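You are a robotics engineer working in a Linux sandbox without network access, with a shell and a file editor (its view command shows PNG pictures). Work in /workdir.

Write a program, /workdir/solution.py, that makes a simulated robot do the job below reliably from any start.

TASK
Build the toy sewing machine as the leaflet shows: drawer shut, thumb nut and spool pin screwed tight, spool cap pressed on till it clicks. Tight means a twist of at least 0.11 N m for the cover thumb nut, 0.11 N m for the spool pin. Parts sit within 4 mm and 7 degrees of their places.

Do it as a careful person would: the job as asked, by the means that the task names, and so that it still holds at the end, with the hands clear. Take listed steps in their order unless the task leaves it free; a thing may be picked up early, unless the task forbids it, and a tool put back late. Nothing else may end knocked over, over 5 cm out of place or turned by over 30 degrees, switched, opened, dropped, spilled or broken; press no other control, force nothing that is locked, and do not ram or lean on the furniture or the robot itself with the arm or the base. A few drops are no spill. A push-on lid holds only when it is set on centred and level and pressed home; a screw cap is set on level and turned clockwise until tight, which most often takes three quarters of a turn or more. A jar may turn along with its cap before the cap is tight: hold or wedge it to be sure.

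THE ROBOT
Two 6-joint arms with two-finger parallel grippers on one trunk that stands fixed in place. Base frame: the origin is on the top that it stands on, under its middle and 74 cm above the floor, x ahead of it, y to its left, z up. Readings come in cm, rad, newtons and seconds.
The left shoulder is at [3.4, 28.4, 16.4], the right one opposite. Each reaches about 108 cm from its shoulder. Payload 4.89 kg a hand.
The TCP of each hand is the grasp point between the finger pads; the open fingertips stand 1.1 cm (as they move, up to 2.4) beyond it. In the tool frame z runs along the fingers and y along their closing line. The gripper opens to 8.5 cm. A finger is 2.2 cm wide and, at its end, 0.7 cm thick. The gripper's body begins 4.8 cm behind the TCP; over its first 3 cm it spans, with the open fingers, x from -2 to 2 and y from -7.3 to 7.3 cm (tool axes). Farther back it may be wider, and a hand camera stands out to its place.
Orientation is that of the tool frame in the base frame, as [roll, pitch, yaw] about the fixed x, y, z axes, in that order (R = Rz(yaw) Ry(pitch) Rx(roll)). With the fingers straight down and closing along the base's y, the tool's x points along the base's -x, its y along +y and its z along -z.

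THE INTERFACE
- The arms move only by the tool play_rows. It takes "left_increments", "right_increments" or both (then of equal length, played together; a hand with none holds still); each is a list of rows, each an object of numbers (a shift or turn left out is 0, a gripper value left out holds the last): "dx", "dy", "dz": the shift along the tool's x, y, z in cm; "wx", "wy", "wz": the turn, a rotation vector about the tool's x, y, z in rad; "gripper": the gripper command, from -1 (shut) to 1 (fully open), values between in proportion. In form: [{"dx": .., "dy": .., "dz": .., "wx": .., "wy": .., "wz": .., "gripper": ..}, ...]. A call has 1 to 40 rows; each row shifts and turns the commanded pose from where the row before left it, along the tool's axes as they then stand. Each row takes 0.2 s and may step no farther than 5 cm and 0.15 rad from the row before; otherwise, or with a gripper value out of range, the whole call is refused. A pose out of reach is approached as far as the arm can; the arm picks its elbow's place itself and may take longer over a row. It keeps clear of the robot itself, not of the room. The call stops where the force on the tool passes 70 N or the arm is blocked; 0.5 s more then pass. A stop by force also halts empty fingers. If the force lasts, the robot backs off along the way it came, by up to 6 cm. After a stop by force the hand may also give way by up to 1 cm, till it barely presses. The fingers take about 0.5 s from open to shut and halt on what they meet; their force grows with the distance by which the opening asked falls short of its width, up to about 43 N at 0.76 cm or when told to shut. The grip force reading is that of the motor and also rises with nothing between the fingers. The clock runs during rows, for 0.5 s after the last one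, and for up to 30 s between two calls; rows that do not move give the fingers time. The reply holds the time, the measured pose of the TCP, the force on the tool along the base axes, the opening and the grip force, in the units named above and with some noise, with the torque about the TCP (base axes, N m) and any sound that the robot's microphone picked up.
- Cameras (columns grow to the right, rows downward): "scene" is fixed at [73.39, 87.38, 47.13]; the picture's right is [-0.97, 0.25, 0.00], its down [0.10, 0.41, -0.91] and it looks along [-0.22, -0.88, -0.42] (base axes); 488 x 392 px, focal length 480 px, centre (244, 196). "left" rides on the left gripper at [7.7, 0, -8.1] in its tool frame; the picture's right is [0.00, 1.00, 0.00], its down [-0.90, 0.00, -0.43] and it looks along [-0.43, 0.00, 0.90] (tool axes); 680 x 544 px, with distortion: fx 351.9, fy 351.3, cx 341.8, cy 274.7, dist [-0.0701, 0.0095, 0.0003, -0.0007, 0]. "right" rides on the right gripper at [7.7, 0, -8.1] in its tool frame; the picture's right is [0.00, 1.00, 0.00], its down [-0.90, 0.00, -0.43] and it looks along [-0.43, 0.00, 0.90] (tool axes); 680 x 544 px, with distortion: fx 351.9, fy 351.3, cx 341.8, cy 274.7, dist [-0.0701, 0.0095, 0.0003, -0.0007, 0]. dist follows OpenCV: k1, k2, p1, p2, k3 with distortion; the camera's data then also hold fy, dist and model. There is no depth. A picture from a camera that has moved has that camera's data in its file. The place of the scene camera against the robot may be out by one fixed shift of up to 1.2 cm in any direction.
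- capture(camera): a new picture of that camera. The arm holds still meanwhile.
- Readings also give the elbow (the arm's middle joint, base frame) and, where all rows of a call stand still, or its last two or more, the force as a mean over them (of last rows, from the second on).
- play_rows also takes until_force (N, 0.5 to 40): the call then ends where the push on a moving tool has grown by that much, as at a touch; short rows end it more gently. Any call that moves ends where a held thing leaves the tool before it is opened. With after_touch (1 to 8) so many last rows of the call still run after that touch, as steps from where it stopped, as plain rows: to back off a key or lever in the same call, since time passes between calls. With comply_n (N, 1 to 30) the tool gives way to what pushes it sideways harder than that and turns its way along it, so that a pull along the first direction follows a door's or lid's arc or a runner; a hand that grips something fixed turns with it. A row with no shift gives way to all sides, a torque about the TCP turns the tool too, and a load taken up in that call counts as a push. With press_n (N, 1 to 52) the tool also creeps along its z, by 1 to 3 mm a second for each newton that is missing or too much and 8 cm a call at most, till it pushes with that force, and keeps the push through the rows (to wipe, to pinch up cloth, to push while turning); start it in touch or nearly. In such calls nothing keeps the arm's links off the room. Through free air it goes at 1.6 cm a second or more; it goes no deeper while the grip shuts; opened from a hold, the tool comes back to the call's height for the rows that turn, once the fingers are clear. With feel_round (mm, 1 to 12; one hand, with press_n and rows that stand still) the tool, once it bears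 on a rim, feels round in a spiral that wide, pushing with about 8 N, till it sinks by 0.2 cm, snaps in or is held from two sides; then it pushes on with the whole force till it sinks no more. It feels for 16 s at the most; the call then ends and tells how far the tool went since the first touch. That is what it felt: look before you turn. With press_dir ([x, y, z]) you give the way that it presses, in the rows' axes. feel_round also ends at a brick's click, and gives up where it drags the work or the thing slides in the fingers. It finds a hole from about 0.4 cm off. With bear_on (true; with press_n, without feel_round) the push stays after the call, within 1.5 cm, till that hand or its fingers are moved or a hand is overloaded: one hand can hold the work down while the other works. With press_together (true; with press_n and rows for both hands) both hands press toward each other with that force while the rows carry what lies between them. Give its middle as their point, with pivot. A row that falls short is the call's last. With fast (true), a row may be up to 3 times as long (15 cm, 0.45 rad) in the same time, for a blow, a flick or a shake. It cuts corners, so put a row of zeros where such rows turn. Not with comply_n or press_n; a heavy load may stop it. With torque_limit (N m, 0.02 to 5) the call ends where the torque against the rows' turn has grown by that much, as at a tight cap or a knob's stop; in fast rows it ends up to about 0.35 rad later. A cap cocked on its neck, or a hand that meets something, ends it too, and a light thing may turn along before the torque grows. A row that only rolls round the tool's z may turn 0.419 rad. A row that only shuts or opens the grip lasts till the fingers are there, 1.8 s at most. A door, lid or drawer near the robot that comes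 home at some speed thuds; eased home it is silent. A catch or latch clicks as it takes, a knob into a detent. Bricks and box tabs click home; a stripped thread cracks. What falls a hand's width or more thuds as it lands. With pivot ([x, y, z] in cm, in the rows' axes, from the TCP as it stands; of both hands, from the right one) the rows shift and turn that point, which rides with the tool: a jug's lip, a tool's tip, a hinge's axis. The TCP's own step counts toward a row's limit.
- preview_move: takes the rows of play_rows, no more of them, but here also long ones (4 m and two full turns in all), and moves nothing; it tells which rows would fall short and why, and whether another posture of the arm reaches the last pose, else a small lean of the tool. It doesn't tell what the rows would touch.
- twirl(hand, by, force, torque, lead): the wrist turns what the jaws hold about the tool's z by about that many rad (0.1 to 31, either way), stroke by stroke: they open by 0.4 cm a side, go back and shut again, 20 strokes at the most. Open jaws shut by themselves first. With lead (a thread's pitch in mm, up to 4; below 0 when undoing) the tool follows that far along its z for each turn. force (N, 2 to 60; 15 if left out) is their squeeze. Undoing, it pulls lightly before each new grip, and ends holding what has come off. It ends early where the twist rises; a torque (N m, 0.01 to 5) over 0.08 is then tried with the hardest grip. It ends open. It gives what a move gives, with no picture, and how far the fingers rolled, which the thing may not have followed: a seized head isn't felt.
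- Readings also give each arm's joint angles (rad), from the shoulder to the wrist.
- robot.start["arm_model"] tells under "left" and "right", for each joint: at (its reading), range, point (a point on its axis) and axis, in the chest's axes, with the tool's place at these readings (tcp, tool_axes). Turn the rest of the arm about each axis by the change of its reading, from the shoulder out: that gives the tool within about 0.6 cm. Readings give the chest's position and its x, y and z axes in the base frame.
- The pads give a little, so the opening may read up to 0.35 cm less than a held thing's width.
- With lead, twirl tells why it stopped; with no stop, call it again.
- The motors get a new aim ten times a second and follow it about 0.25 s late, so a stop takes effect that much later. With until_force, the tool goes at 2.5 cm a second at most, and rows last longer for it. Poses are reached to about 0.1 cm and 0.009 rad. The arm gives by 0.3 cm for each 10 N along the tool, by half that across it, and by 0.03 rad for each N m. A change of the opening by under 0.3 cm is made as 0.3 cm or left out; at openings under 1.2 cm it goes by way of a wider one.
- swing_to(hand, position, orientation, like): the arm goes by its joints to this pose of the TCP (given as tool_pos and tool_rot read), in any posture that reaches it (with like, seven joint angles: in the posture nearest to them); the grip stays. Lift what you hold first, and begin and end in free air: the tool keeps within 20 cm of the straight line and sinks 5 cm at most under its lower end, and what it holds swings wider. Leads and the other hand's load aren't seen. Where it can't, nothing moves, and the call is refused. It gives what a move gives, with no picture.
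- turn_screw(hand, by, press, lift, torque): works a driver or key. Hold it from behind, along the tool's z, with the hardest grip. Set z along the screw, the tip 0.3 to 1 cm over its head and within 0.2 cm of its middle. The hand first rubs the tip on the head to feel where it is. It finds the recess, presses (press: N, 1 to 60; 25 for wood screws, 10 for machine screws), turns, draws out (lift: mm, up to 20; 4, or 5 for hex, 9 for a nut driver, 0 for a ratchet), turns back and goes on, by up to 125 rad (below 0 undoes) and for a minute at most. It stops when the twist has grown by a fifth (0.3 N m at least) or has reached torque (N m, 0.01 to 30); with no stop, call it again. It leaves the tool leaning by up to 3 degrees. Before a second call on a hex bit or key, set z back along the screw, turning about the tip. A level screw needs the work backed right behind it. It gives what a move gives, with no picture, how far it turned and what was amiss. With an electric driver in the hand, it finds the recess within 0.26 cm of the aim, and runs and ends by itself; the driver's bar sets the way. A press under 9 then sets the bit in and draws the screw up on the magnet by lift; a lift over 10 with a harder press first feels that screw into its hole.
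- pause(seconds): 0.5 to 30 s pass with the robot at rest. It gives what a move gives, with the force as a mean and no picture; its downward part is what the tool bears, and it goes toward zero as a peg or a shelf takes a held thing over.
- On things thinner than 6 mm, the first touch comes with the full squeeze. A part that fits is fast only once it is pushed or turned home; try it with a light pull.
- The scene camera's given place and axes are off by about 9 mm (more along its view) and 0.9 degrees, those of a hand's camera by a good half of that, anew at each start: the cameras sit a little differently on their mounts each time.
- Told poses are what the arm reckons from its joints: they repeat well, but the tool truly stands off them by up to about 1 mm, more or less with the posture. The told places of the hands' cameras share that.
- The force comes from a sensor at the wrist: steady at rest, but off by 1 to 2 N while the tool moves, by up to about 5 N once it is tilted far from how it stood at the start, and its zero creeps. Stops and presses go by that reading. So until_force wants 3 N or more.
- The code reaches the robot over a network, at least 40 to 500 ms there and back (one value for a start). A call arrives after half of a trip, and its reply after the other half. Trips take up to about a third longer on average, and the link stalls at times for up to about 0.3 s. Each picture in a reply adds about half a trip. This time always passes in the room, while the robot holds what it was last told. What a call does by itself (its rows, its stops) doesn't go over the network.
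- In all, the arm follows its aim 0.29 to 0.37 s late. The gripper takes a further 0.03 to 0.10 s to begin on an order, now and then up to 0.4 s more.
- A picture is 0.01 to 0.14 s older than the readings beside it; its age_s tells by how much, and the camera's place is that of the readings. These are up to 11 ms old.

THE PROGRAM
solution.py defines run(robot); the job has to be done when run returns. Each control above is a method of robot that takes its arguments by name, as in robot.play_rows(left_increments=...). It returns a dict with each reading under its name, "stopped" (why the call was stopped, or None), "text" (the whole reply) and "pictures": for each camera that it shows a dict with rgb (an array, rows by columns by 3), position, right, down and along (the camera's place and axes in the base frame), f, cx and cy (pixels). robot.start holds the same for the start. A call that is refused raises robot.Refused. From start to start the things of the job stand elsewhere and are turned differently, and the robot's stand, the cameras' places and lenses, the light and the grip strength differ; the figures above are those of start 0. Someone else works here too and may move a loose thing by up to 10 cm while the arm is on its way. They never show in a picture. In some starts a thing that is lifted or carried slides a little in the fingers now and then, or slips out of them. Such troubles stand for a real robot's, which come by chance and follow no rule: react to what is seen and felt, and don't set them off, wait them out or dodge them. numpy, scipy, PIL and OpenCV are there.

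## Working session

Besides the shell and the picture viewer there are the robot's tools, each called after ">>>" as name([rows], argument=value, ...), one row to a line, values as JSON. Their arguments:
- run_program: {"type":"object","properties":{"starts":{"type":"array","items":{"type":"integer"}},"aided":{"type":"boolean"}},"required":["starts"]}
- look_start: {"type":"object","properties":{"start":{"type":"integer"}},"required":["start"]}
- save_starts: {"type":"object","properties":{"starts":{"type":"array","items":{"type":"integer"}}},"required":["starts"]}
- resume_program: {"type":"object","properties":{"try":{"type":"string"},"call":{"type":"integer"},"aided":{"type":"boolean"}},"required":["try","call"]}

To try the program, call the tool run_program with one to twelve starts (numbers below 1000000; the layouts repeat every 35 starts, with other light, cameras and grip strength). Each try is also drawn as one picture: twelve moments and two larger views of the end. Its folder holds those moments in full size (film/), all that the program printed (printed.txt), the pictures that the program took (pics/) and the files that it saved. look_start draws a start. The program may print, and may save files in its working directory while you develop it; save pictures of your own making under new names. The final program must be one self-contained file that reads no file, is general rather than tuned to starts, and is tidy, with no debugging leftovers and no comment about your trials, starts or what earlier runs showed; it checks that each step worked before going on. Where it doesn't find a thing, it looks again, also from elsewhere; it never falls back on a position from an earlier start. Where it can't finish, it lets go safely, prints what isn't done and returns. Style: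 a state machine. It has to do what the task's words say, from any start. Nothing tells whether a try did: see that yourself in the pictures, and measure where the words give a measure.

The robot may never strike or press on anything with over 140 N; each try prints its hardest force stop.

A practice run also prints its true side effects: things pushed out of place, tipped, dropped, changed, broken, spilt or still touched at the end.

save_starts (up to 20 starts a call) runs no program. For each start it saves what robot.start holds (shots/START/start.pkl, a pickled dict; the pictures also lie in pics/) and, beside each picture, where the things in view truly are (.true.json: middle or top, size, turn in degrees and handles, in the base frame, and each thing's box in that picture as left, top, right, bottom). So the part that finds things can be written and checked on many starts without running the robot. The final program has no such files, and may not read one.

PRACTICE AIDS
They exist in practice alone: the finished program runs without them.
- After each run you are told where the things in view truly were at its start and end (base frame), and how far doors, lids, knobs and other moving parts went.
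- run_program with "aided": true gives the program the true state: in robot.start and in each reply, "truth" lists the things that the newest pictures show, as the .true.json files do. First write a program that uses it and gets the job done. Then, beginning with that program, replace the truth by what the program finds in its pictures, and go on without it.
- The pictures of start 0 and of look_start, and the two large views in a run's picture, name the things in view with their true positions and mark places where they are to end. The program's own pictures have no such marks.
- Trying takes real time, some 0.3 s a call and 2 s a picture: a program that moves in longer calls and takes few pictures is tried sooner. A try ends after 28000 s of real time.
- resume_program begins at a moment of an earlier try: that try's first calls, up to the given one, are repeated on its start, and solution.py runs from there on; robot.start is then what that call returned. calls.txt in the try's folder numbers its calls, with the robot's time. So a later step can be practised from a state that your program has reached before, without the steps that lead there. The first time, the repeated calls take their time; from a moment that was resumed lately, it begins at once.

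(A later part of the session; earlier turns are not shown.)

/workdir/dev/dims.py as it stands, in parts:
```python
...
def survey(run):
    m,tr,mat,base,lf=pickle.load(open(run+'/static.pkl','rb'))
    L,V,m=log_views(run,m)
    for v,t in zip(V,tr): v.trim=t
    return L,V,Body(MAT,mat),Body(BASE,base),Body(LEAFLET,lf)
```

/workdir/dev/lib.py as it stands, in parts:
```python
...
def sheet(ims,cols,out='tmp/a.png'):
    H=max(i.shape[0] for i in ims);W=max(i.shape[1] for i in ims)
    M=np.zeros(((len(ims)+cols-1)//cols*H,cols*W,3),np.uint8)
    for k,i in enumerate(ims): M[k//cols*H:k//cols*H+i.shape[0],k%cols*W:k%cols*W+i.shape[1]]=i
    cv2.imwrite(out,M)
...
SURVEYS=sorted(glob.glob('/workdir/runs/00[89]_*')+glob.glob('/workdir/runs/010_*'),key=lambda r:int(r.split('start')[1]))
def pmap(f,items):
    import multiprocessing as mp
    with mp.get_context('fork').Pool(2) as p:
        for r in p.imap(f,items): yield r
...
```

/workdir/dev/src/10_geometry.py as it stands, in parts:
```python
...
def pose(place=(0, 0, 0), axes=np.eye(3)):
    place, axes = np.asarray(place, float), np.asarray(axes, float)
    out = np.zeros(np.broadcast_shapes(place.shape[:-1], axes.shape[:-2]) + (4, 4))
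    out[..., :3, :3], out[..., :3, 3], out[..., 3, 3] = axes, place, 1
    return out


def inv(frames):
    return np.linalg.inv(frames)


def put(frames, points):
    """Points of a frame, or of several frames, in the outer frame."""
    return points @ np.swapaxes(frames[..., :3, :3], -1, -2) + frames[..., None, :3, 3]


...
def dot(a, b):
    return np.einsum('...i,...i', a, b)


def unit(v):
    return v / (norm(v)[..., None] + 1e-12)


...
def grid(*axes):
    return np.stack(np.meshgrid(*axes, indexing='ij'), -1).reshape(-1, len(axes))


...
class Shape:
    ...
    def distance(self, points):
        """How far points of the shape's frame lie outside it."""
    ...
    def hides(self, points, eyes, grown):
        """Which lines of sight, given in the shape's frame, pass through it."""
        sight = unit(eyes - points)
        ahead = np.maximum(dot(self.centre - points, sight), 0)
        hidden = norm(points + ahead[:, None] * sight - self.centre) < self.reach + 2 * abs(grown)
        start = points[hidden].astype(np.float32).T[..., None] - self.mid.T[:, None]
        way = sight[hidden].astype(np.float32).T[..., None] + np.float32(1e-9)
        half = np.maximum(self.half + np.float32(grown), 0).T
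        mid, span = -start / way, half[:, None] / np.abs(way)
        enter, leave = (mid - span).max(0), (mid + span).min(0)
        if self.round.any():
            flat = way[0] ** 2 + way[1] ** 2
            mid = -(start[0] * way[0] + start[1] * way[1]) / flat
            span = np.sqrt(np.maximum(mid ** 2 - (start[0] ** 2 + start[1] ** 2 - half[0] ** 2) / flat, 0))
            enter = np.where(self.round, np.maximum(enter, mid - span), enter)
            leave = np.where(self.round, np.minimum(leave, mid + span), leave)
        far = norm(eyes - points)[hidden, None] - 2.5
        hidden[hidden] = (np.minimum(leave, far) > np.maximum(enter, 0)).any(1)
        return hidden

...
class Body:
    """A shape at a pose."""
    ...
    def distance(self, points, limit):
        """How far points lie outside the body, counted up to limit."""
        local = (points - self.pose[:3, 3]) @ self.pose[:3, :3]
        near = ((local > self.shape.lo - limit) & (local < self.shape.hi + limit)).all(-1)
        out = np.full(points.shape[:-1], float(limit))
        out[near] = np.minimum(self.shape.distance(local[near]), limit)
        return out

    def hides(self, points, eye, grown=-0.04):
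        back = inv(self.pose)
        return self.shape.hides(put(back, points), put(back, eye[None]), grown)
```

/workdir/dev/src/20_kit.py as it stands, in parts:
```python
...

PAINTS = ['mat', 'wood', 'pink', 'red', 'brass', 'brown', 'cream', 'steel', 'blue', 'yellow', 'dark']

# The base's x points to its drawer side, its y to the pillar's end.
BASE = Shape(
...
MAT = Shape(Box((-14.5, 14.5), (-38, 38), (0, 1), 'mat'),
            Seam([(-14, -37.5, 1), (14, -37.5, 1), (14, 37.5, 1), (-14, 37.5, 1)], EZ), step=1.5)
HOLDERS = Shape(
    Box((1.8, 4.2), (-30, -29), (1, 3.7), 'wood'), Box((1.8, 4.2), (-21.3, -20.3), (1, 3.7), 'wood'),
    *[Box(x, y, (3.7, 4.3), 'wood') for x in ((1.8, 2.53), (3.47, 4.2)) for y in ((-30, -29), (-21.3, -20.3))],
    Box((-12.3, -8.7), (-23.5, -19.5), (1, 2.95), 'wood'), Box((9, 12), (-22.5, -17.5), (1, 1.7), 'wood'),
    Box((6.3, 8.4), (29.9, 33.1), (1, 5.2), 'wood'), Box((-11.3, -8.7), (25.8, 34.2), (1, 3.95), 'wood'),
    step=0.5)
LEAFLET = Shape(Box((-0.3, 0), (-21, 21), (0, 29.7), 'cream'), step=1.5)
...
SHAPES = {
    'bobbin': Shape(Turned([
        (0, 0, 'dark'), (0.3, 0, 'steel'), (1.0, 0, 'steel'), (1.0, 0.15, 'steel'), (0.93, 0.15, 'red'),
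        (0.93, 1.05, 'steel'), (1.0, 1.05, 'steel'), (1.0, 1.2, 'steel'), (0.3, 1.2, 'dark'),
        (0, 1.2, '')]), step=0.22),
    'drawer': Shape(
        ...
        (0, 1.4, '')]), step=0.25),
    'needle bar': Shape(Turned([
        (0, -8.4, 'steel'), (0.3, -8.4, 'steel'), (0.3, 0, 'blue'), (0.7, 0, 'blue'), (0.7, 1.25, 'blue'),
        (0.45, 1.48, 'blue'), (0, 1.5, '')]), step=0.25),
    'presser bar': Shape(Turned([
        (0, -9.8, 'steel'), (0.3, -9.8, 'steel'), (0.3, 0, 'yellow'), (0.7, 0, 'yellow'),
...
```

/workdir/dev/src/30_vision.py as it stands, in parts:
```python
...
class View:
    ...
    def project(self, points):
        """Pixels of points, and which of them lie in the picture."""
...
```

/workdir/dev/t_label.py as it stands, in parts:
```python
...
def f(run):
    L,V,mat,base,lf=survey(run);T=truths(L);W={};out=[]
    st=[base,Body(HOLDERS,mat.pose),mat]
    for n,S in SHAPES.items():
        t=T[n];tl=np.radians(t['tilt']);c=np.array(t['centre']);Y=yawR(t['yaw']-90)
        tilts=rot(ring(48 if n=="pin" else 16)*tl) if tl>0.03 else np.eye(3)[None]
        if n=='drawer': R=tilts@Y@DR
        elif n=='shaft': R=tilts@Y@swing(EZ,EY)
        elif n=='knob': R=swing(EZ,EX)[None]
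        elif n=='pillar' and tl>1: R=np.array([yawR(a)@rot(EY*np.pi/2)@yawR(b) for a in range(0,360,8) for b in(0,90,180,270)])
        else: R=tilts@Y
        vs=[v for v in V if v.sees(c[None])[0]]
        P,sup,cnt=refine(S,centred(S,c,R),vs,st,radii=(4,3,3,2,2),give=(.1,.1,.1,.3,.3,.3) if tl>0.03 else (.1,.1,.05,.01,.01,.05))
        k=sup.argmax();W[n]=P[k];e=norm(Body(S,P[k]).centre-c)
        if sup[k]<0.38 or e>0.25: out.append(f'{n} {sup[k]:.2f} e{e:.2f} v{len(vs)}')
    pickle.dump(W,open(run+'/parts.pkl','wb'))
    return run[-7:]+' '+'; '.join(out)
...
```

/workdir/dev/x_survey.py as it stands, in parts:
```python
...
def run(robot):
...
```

View /workdir/tmp/a.png

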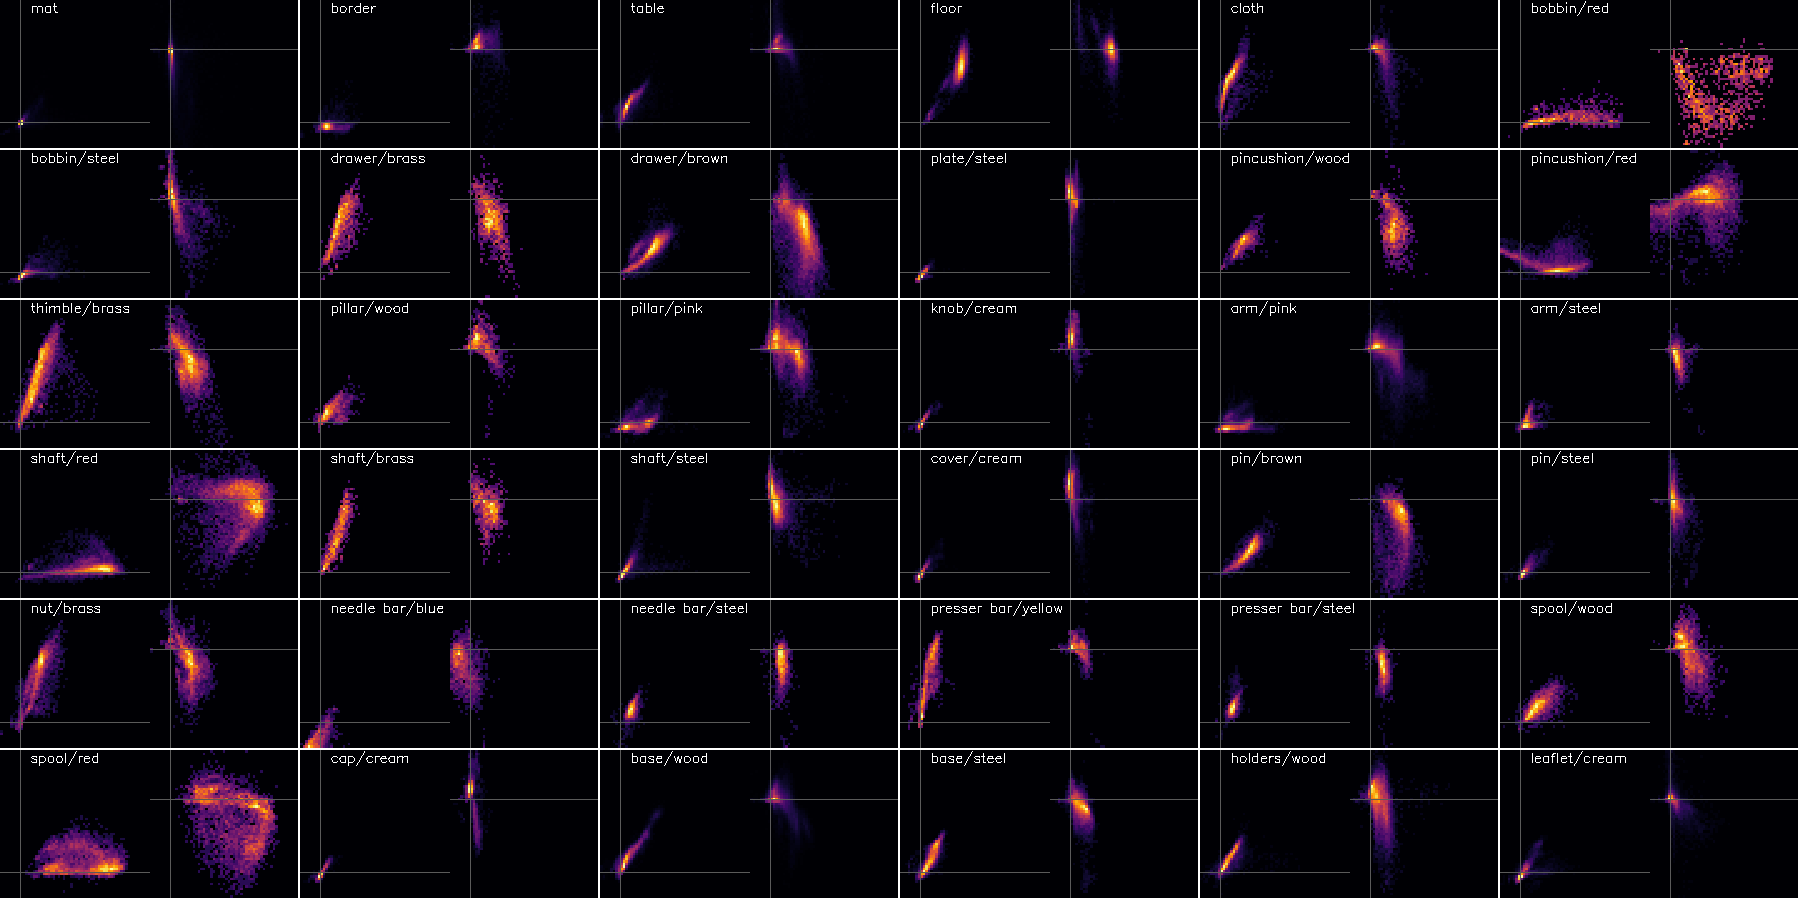

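```bash
cd /workdir && python3 - <<'EOF'
import pickle,numpy as np
np.set_printoptions(precision=2,suppress=True,linewidth=170)
D=pickle.load(open('tmp/col.pkl','rb'))
for k in 'table cloth border arm/pink spool/red pincushion/red thimble/brass nut/brass drawer/brown pin/brown cap/cream plate/steel pin/steel needle_bar/blue presser_bar/yellow base/wood pincushion/wood'.split():
    x=D[k.replace('_',' ')][:,:2];r=np.hypot(*x.T);o=np.argsort(r);n=len(o)
    print(k,*[np.median(x[o[int(n*(q-.04)):int(n*(q+.04))]],0) for q in(.1,.25,.5,.75,.94)])
EOF
python3 - <<'EOF'
p='/workdir/dev/src/20_kit.py'
s=open(p).read()
a=s.index('PAINTS = ');b=s.index("# The base's x")
s=s[:a]+'''# A paint's tint (log red/green, log green/blue) at its palest and its deepest, and its scatter.
TINTS = {
    'mat': ((0, 0), (0.05, 0.08), 0.04), 'wood': ((0.05, 0.14), (0.45, 0.75), 0.07),
    'pink': ((0.12, -0.06), (0.52, -0.01), 0.06), 'red': ((0.62, 0.03), (1.5, 0.08), 0.15),
    'brass': ((0.12, 0.4), (0.55, 1.5), 0.13), 'brown': ((0.25, 0.15), (0.72, 0.58), 0.09),
    'cream': ((0, 0), (0.14, 0.22), 0.05), 'steel': ((0, -0.05), (0.18, 0.24), 0.08),
    'blue': ((-0.1, -0.25), (-0.35, -0.9), 0.13), 'yellow': ((0.05, 0.38), (0.28, 1.25), 0.09),
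    'dark': ((0, 0), (0.3, 0.3), 0.3)}
PAINTS = list(TINTS)

'''+s[b:]
open(p,'w').write(s)
EOF
cat > dev/src/45_colour.py <<'EOF'
# -------------------------------------------------------------------- colours

def likeness(tints, paint):
    """How well tints go with a paint, 0 to 1."""
    pale, deep, scatter = (np.float32(v) for v in TINTS[paint])
    way = deep - pale
    miss = tints - pale - np.clip((tints - pale) @ way / (way @ way), 0, 1)[..., None] * way
    return np.exp(-0.5 * dot(miss, miss) / scatter ** 2)


def shades(rgb):
    """Tint and log brightness."""
    logs = np.log(rgb + np.float32(10))
    return np.stack([logs[..., 0] - logs[..., 1], logs[..., 1] - logs[..., 2], logs.mean(-1)], -1)


class Colours:
    """What differs from the mat and the table in a view, at half its size."""

    def __init__(self, view, mat):
        self.view, self.eye = view, view.pose[:3, 3]
        rgb = cv2.pyrDown(view.rgb).astype(np.float32)
        pixels = 2.0 * grid(*map(np.arange, rgb.shape[:2]))[:, None, ::-1]
        flat = cv2.undistortPoints((pixels - view.middle) / view.focal, np.eye(3), np.array(view.lens, float))
        rays = unit(np.c_[flat[:, 0], np.ones(len(flat))]) @ view.pose[:3, :3].T
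        self.ground = self.eye + rays * (self.eye[2] - 0.5) / np.maximum(-rays[:, 2:], 0.02)
        self.size = rgb.shape[:2]
        beyond = (np.abs(put(inv(mat.pose), self.ground)) - MAT.hi)[:, :2].max(1).reshape(self.size)
        self.open = ~self.covered(view.screens, 0.5)
        on_mat, on_table = self.open & (beyond < -1.2), self.open & (beyond > 0.8)
        grey = rgb[on_mat & (rgb.max(2) < 250) & (np.abs(shades(rgb)[..., :2]).max(2) < 0.25)]
        if len(grey) > 500:
            rgb /= np.median(grey / (grey.mean(1, keepdims=True) + 1), 0)
        shade = shades(rgb)
        self.tints = np.ascontiguousarray(shade[..., :2])
        self.like = {paint: likeness(self.tints, paint) for paint in PAINTS}
        self.odd = 1 - np.max([self.like[paint] for paint in ('mat', 'wood', 'pink')], 0)
        self.plain = on_mat | on_table
        strange = []
        for zone, paint in ((on_mat, 'mat'), (on_table, 'wood')):
            near, wide = (shade - self._usual(rgb, zone * self.like[paint], span) for span in (5.5, 13))
            apart = np.dstack([near / np.float32([0.12, 0.16, 0.2]), np.maximum(wide[..., 2], 0) / 0.08])
            strange.append(1 - self.like[paint] ** 0.3 * np.exp(-0.5 * dot(apart, apart)))
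            self.odd[zone] = strange[-1][zone]
        rim = ~self.plain
        self.odd[rim] = (np.minimum(*strange) * (1 - self.like['pink']))[rim]

    def _usual(self, rgb, weight, span):
        """The ground's shade about each pixel, over a span in cm."""
        scale = min(25 / (span * self.view.focal[0] / 2 / self.eye[2]), 1)
        small = cv2.resize(np.dstack([rgb * weight[..., None], weight]) + np.float32(1e-6), None,
                           fx=scale, fy=scale, interpolation=cv2.INTER_AREA)
        small += 0.1 * cv2.blur(small, (25, 25)) + 0.001 * small.mean((0, 1))
        middle = cv2.medianBlur(np.uint8(np.clip(small[..., :3] / small[..., 3:] / 1.2, 0, 255)), 25)
        return shades(cv2.resize(middle * np.float32(1.2), self.size[::-1]))

    def covered(self, bodies, grown):
        mask = np.zeros(len(self.ground), bool)
        for body in bodies:
            mask |= body.hides(self.ground, self.eye, grown)
        return mask.reshape(self.size)

    def evidence(self, known):
        """How much each pixel counts: not where a known body explains it."""
        weight = np.where(self.plain, 1, np.maximum(self.odd, 0.3)) * self.open
        for body in known:
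            mask = self.covered([body], 0.25)
            own = [self.like[PAINTS[p]][mask] ** 0.2 for p in set(body.shape.paints)]
            weight[mask] *= 0 if body.shape is LEAFLET else (1 - np.max(own, 0)) * self.odd[mask]
        return weight.astype(np.float32)


EOF
cat > tmp/t4.py <<'EOF'
import sys;sys.path.insert(0,'dev')
from dims import *
ims=[]
for k,vs in((5,(1,10)),(2,(2,8)),(0,(3,11))):
    L,V,mat,base,lf=survey(SURVEYS[k])
    for i in vs:
        t=time.time();C=Colours(V[i],mat);t1=time.time();w=C.evidence([base,lf,Body(HOLDERS,mat.pose)]);print(t1-t,time.time()-t1)
        ims+=[cv2.pyrDown(V[i].rgb[:,:,::-1]),np.uint8(np.dstack([C.odd*w+(1-w)*.6,C.odd*w,C.odd*w])*255)]
sheet(ims,4)
EOF
python3 tmp/t4.py
```

```text
table [0.04 0.11] [0.06 0.18] [0.1  0.26] [0.14 0.35] [0.26 0.44]
cloth [0.03 0.33] [0.06 0.49] [0.12 0.65] [0.19 0.76] [0.28 0.92]
border [ 0.05 -0.04] [ 0.07 -0.05] [ 0.1  -0.06] [ 0.14 -0.06] [ 0.33 -0.07]
arm/pink [ 0.04 -0.08] [ 0.07 -0.09] [ 0.16 -0.07] [ 0.31 -0.06] [ 0.44 -0.01]
spool/red [0.47 0.08] [0.64 0.16] [1.02 0.15] [1.25 0.08] [1.41 0.1 ]
pincushion/red [0.07 0.21] [0.35 0.08] [0.53 0.04] [0.68 0.06] [0.85 0.11]
thimble/brass [0.09 0.22] [0.17 0.41] [0.25 0.68] [0.33 0.94] [0.43 1.15]
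nut/brass [0.12 0.22] [0.2  0.49] [0.27 0.78] [0.31 0.94] [0.41 1.09]
drawer/brown [0.21 0.11] [0.35 0.23] [0.47 0.34] [0.53 0.44] [0.63 0.54]
pin/brown [0.24 0.13] [0.34 0.22] [0.42 0.32] [0.48 0.41] [0.53 0.5 ]
cap/cream [ 0.01 -0.02] [-0.   -0.03] [-0.02 -0.05] [-0.01 -0.08] [0.11 0.15]
plate/steel [ 0.02 -0.02] [ 0.01 -0.04] [ 0.01 -0.06] [-0.02 -0.09] [-0.01 -0.1 ]
pin/steel [ 0.02 -0.01] [ 0.03 -0.02] [ 0.05 -0.01] [0.1  0.06] [0.19 0.19]
needle_bar/blue [ 0.04 -0.13] [-0.07 -0.26] [-0.14 -0.39] [-0.19 -0.48] [-0.25 -0.56]
presser_bar/yellow [0.01 0.13] [0.04 0.34] [0.12 0.66] [0.16 0.96] [0.22 1.15]
base/wood [0.02 0.06] [0.04 0.11] [0.07 0.19] [0.13 0.29] [0.31 0.48]
pincushion/wood [0.21 0.26] [0.26 0.36] [0.33 0.46] [0.38 0.52] [0.49 0.59]
0.5395281314849854 0.21914052963256836
0.45502662658691406 0.15748953819274902
0.4547092914581299 0.13898277282714844
0.5138444900512695 0.20988965034484863
0.4530761241912842 0.13910627365112305
0.41907286643981934 0.0852360725402832
```

View /workdir/tmp/a.png

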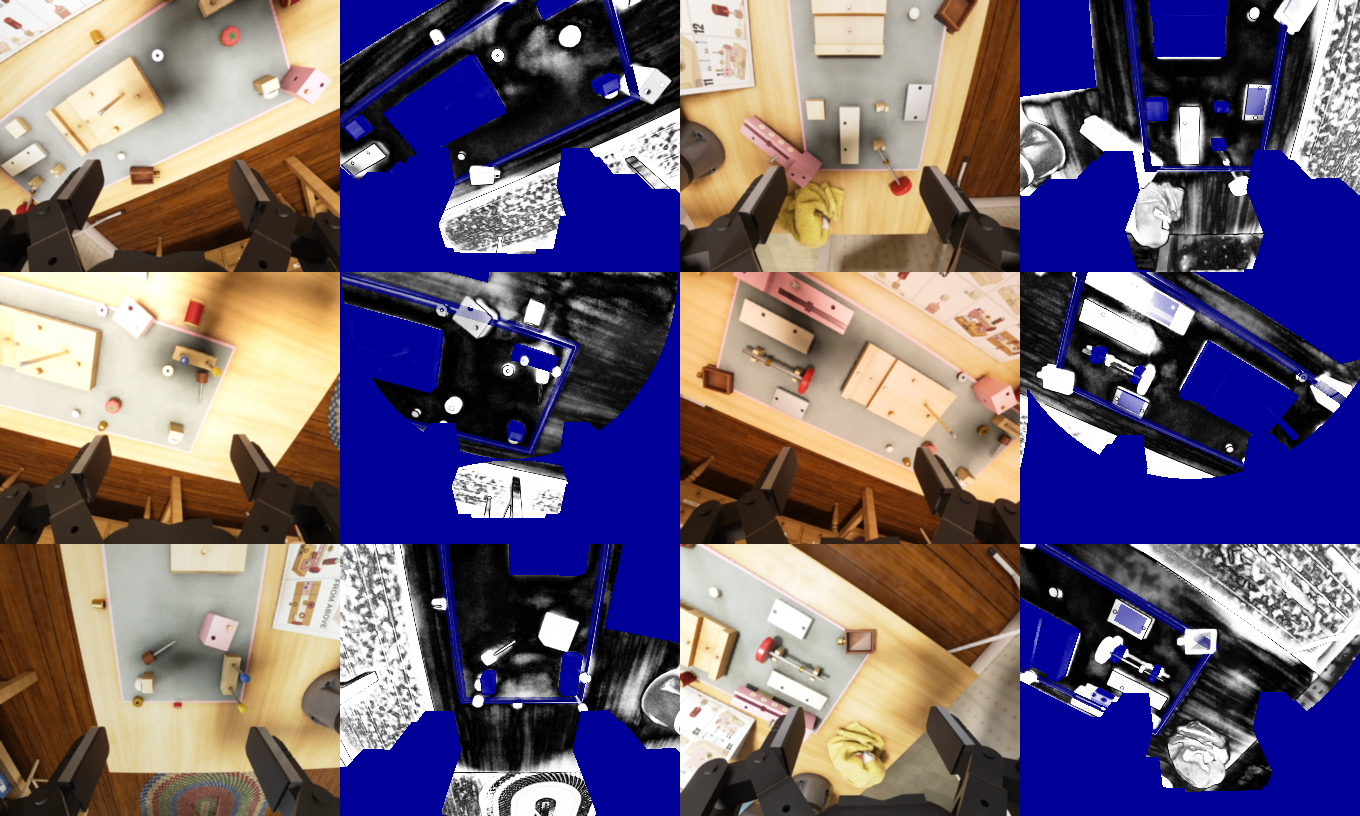

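```bash
cd /workdir && python3 - <<'EOF'
p='dev/src/10_geometry.py'
s=open(p).read()
s=s.replace("[hidden, None] - 2.5","[hidden, None] - 4.8")
open(p,'w').write(s)
p='dev/src/20_kit.py'
s=open(p).read()
s=s.replace("'wood': ((0.05, 0.14), (0.45, 0.75), 0.07)","'wood': ((0.04, 0.12), (0.42, 0.66), 0.07)").replace("'pink': ((0.12, -0.06), (0.52, -0.01), 0.06), 'red': ((0.62, 0.03)","'pink': ((0.09, -0.09), (0.5, -0.01), 0.06), 'red': ((0.58, 0.04)").replace("'cream': ((0, 0), (0.14, 0.22), 0.05), 'steel': ((0, -0.05), (0.18, 0.24), 0.08)","'cream': ((-0.02, -0.06), (0.14, 0.2), 0.05), 'steel': ((0, -0.09), (0.18, 0.2), 0.07)").replace("((-0.1, -0.25), (-0.35, -0.9), 0.13)","((-0.09, -0.3), (-0.35, -0.8), 0.12)")
open(p,'w').write(s)
p='dev/src/45_colour.py'
s=open(p).read()
a=s.index('    def covered');b=s.index('    def evidence')
s=s[:a]+'''    def covered(self, bodies, grown):
        coarse = self.ground.reshape(*self.size, 3)[::2, ::2]
        mask = np.any([body.hides(coarse.reshape(-1, 3), self.eye, grown) for body in bodies], 0)
        return cv2.pyrUp(np.float32(mask).reshape(coarse.shape[:2]), dstsize=self.size[::-1]) > 0.3

'''+s[b:]
s+='''class Volume:
    """For each paint, how well the views agree that a spot lies in a thing of that paint."""

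    STEP = 0.4

    def __init__(self, views, mat, known, paints, lo, hi):
        self.lo = np.array(lo, float)
        axes = [np.arange(a, b, self.STEP, dtype=np.float32) for a, b in zip(lo, hi)]
        size = [len(a) for a in axes]
        coarse = grid(*[a[0] + 2 * self.STEP * np.arange(len(a) // 2 + 1) for a in axes[:2]], axes[2])
        totals = np.zeros((len(paints) + 1, size[0], size[1] * size[2]), np.float32)
        for view in views:
            colours = view.colours = view.colours or Colours(view, mat)
            weight = colours.evidence(known)
            pixels, inside = view.project(coarse)
            maps = [cv2.pyrUp(np.float32(np.where(inside, p / 2, -1e5)).reshape(size[0] // 2 + 1, -1, size[2]))
                    [:size[0], :size[1]].reshape(size[0], -1) for p in pixels.T]
            for total, image in zip(totals, [weight * colours.odd * colours.like[p] for p in paints] + [weight]):
                total += cv2.remap(np.float32(image), *maps, cv2.INTER_LINEAR)
        self.of = {p: (total / (totals[-1] + 0.8)).reshape(size) for p, total in zip(paints, totals)}

    def at(self, values, points):
        cells = np.rint((points - self.lo) / self.STEP).astype(int)
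        return values.ravel()[np.ravel_multi_index(np.moveaxis(cells, -1, 0), values.shape, mode='clip')]

    def peaks(self, paint, radius, count):
        """The middles of the most distinct blobs of a paint."""
        values = self.of[paint] ** 2
        blob = (cv2.GaussianBlur(values, (0, 0), 0.55 * radius / self.STEP)
                - 1.2 * cv2.GaussianBlur(values, (0, 0), 1.9 * radius / self.STEP))
        blob = ndimage.uniform_filter1d(blob, 3, axis=2)
        plan, found = blob.max(2), []
        while len(found) < count and plan.max() > 0.004:
            i, j = np.unravel_index(plan.argmax(), plan.shape)
            found.append(self.lo + self.STEP * np.array([i, j, blob[i, j].argmax()]))
            cv2.circle(plan, (int(j), int(i)), int((1.2 + radius) / self.STEP), 0, -1)
        return found


'''
open(p,'w').write(s)
EOF
cat > tmp/t5.py <<'EOF'
import sys;sys.path.insert(0,'dev')
from dims import *
KEY=dict(bobbin=('steel',1),drawer=('brown',2.4),plate=('steel',2.6),pincushion=('red',1.5),thimble=('brass',1),pillar=('pink',2.4),knob=('cream',1.1),arm=('pink',2.4),shaft=('red',1.8),cover=('cream',2.4),pin=('brown',1.2),nut=('brass',1.1),spool=('red',1.6),cap=('cream',.9));KEY['needle bar']=('blue',.7);KEY['presser bar']=('yellow',.7)
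def f(run):
    L,V,mat,base,lf=survey(run);W={n:Body(SHAPES[n],p) for n,p in pickle.load(open(run+'/parts.pkl','rb')).items()}
    t=time.time();c=mat.pose[:3,3]
    vol=Volume(V,mat,[base,lf,Body(HOLDERS,mat.pose)],PAINTS[1:-1],c+[-33,-53,0.3],c+[27,53,13]);t=time.time()-t
    out=[]
    for n,(p,r) in KEY.items():
        pk=np.array(vol.peaks(p,r,20));d=W[n].distance(pk,5);k=np.nonzero(d<1.0)[0]
        out.append(f'{k[0]:2d}' if len(k) else f'-{d.min():.1f}')
    if run.endswith('start5'): sheet([np.uint8(np.clip(vol.of[p].max(2)**2*400,0,255))[...,None].repeat(3,2).repeat(2,0).repeat(2,1) for p in PAINTS[1:-1]],3)
    return run[-7:]+f' {t:.1f} '+' '.join(out)
print(list(KEY))
for r in pmap(f,SURVEYS): print(r)
EOF
python3 tmp/t5.py
```

```text
['bobbin', 'drawer', 'plate', 'pincushion', 'thimble', 'pillar', 'knob', 'arm', 'shaft', 'cover', 'pin', 'nut', 'spool', 'cap', 'needle bar', 'presser bar']
_start0 4.5 -5.0  0  7  4  1  0  3  1  0  0  0  0  2  0  0  0
_start1 4.5  6  0 10  4  0  0  1  1  0  0  0  1  2  0  0  0
_start2 4.4 -5.0  0  0  6  1  4 19  0  1  0  0  0  0  0  0  0
_start3 4.4  3  0  2  4  1  0  2  1  1  0  0  0  0  0  0  0
_start4 4.3  2  0  2  3  1  2  2  0  0  0  0  0  0  0  0  0
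_start5 4.4 11  0  4  4  1 13  2  0  1  0  0  0  0  0  0  0
_start6 4.3  1  0  3  1  1  0  1  1  0  0  0  0  2  0  0  0
_start7 4.4  2  0  1  2  0  0  2  1  0  1  0  1  4  0  0  0
_start8 4.3 13  0 17  5  1  6  3  0  0  0  0  0  0  0  0  0
_start9 4.4  1  0  3  2  1  0  4  1  0  0  0  0  3  0  0  0
start10 4.3  2  0  4  2  2  0  1  1  0  0  0  0  4  1  0  0
start11 4.3 11  0  8  3  0  1  1  0  0  0  0  1  0  0  0  1
start12 4.4 -5.0  0  3  4  1  0  2  1  0  0  0  0  2  0  0  0
start13 4.2 -5.0  0  3  4  1  2  2  0  0  0  0  0  1  1  0  0
start14 4.2 -5.0  0  2  2  1  1  1  3  0  0  0  0  3  0  0  0
start15 4.1  3  0  3  4  1  1  0  0  0  0  0  0  2  0  0  2
start16 4.1 -5.0  0  3  3  1  1  5  0  2  0  0  0  0  0  0  0
start17 4.3  1  0  1  2  0  2  1  0  0  0  0  1  4  0  0  0
start18 4.2 15  0  3  3  0  1  3  0  0  0  0  1  1  0  0  0
start19 4.4  2  0  0  2  1  0  3  1  0  0  0  0  3  2  0  0
start20 4.2  4  0  3  2  1  4  1  0  0  0  0  2  4  0  0  0
start21 4.3  2  0  3  7  2  3  2  0  0  0  0  0  2  0  0  0
start22 4.2  5  0 11  0  0  0  1  1  1  0  0  1  2  0  0  2
start23 4.3 17  0  2  5  0  0 -2.2  1  1  1  0  3  0  1  0 -5.0
start35 4.1 -5.0  0  2  3  1  0  1  1  0  0  0  0  2  0  0  0
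```

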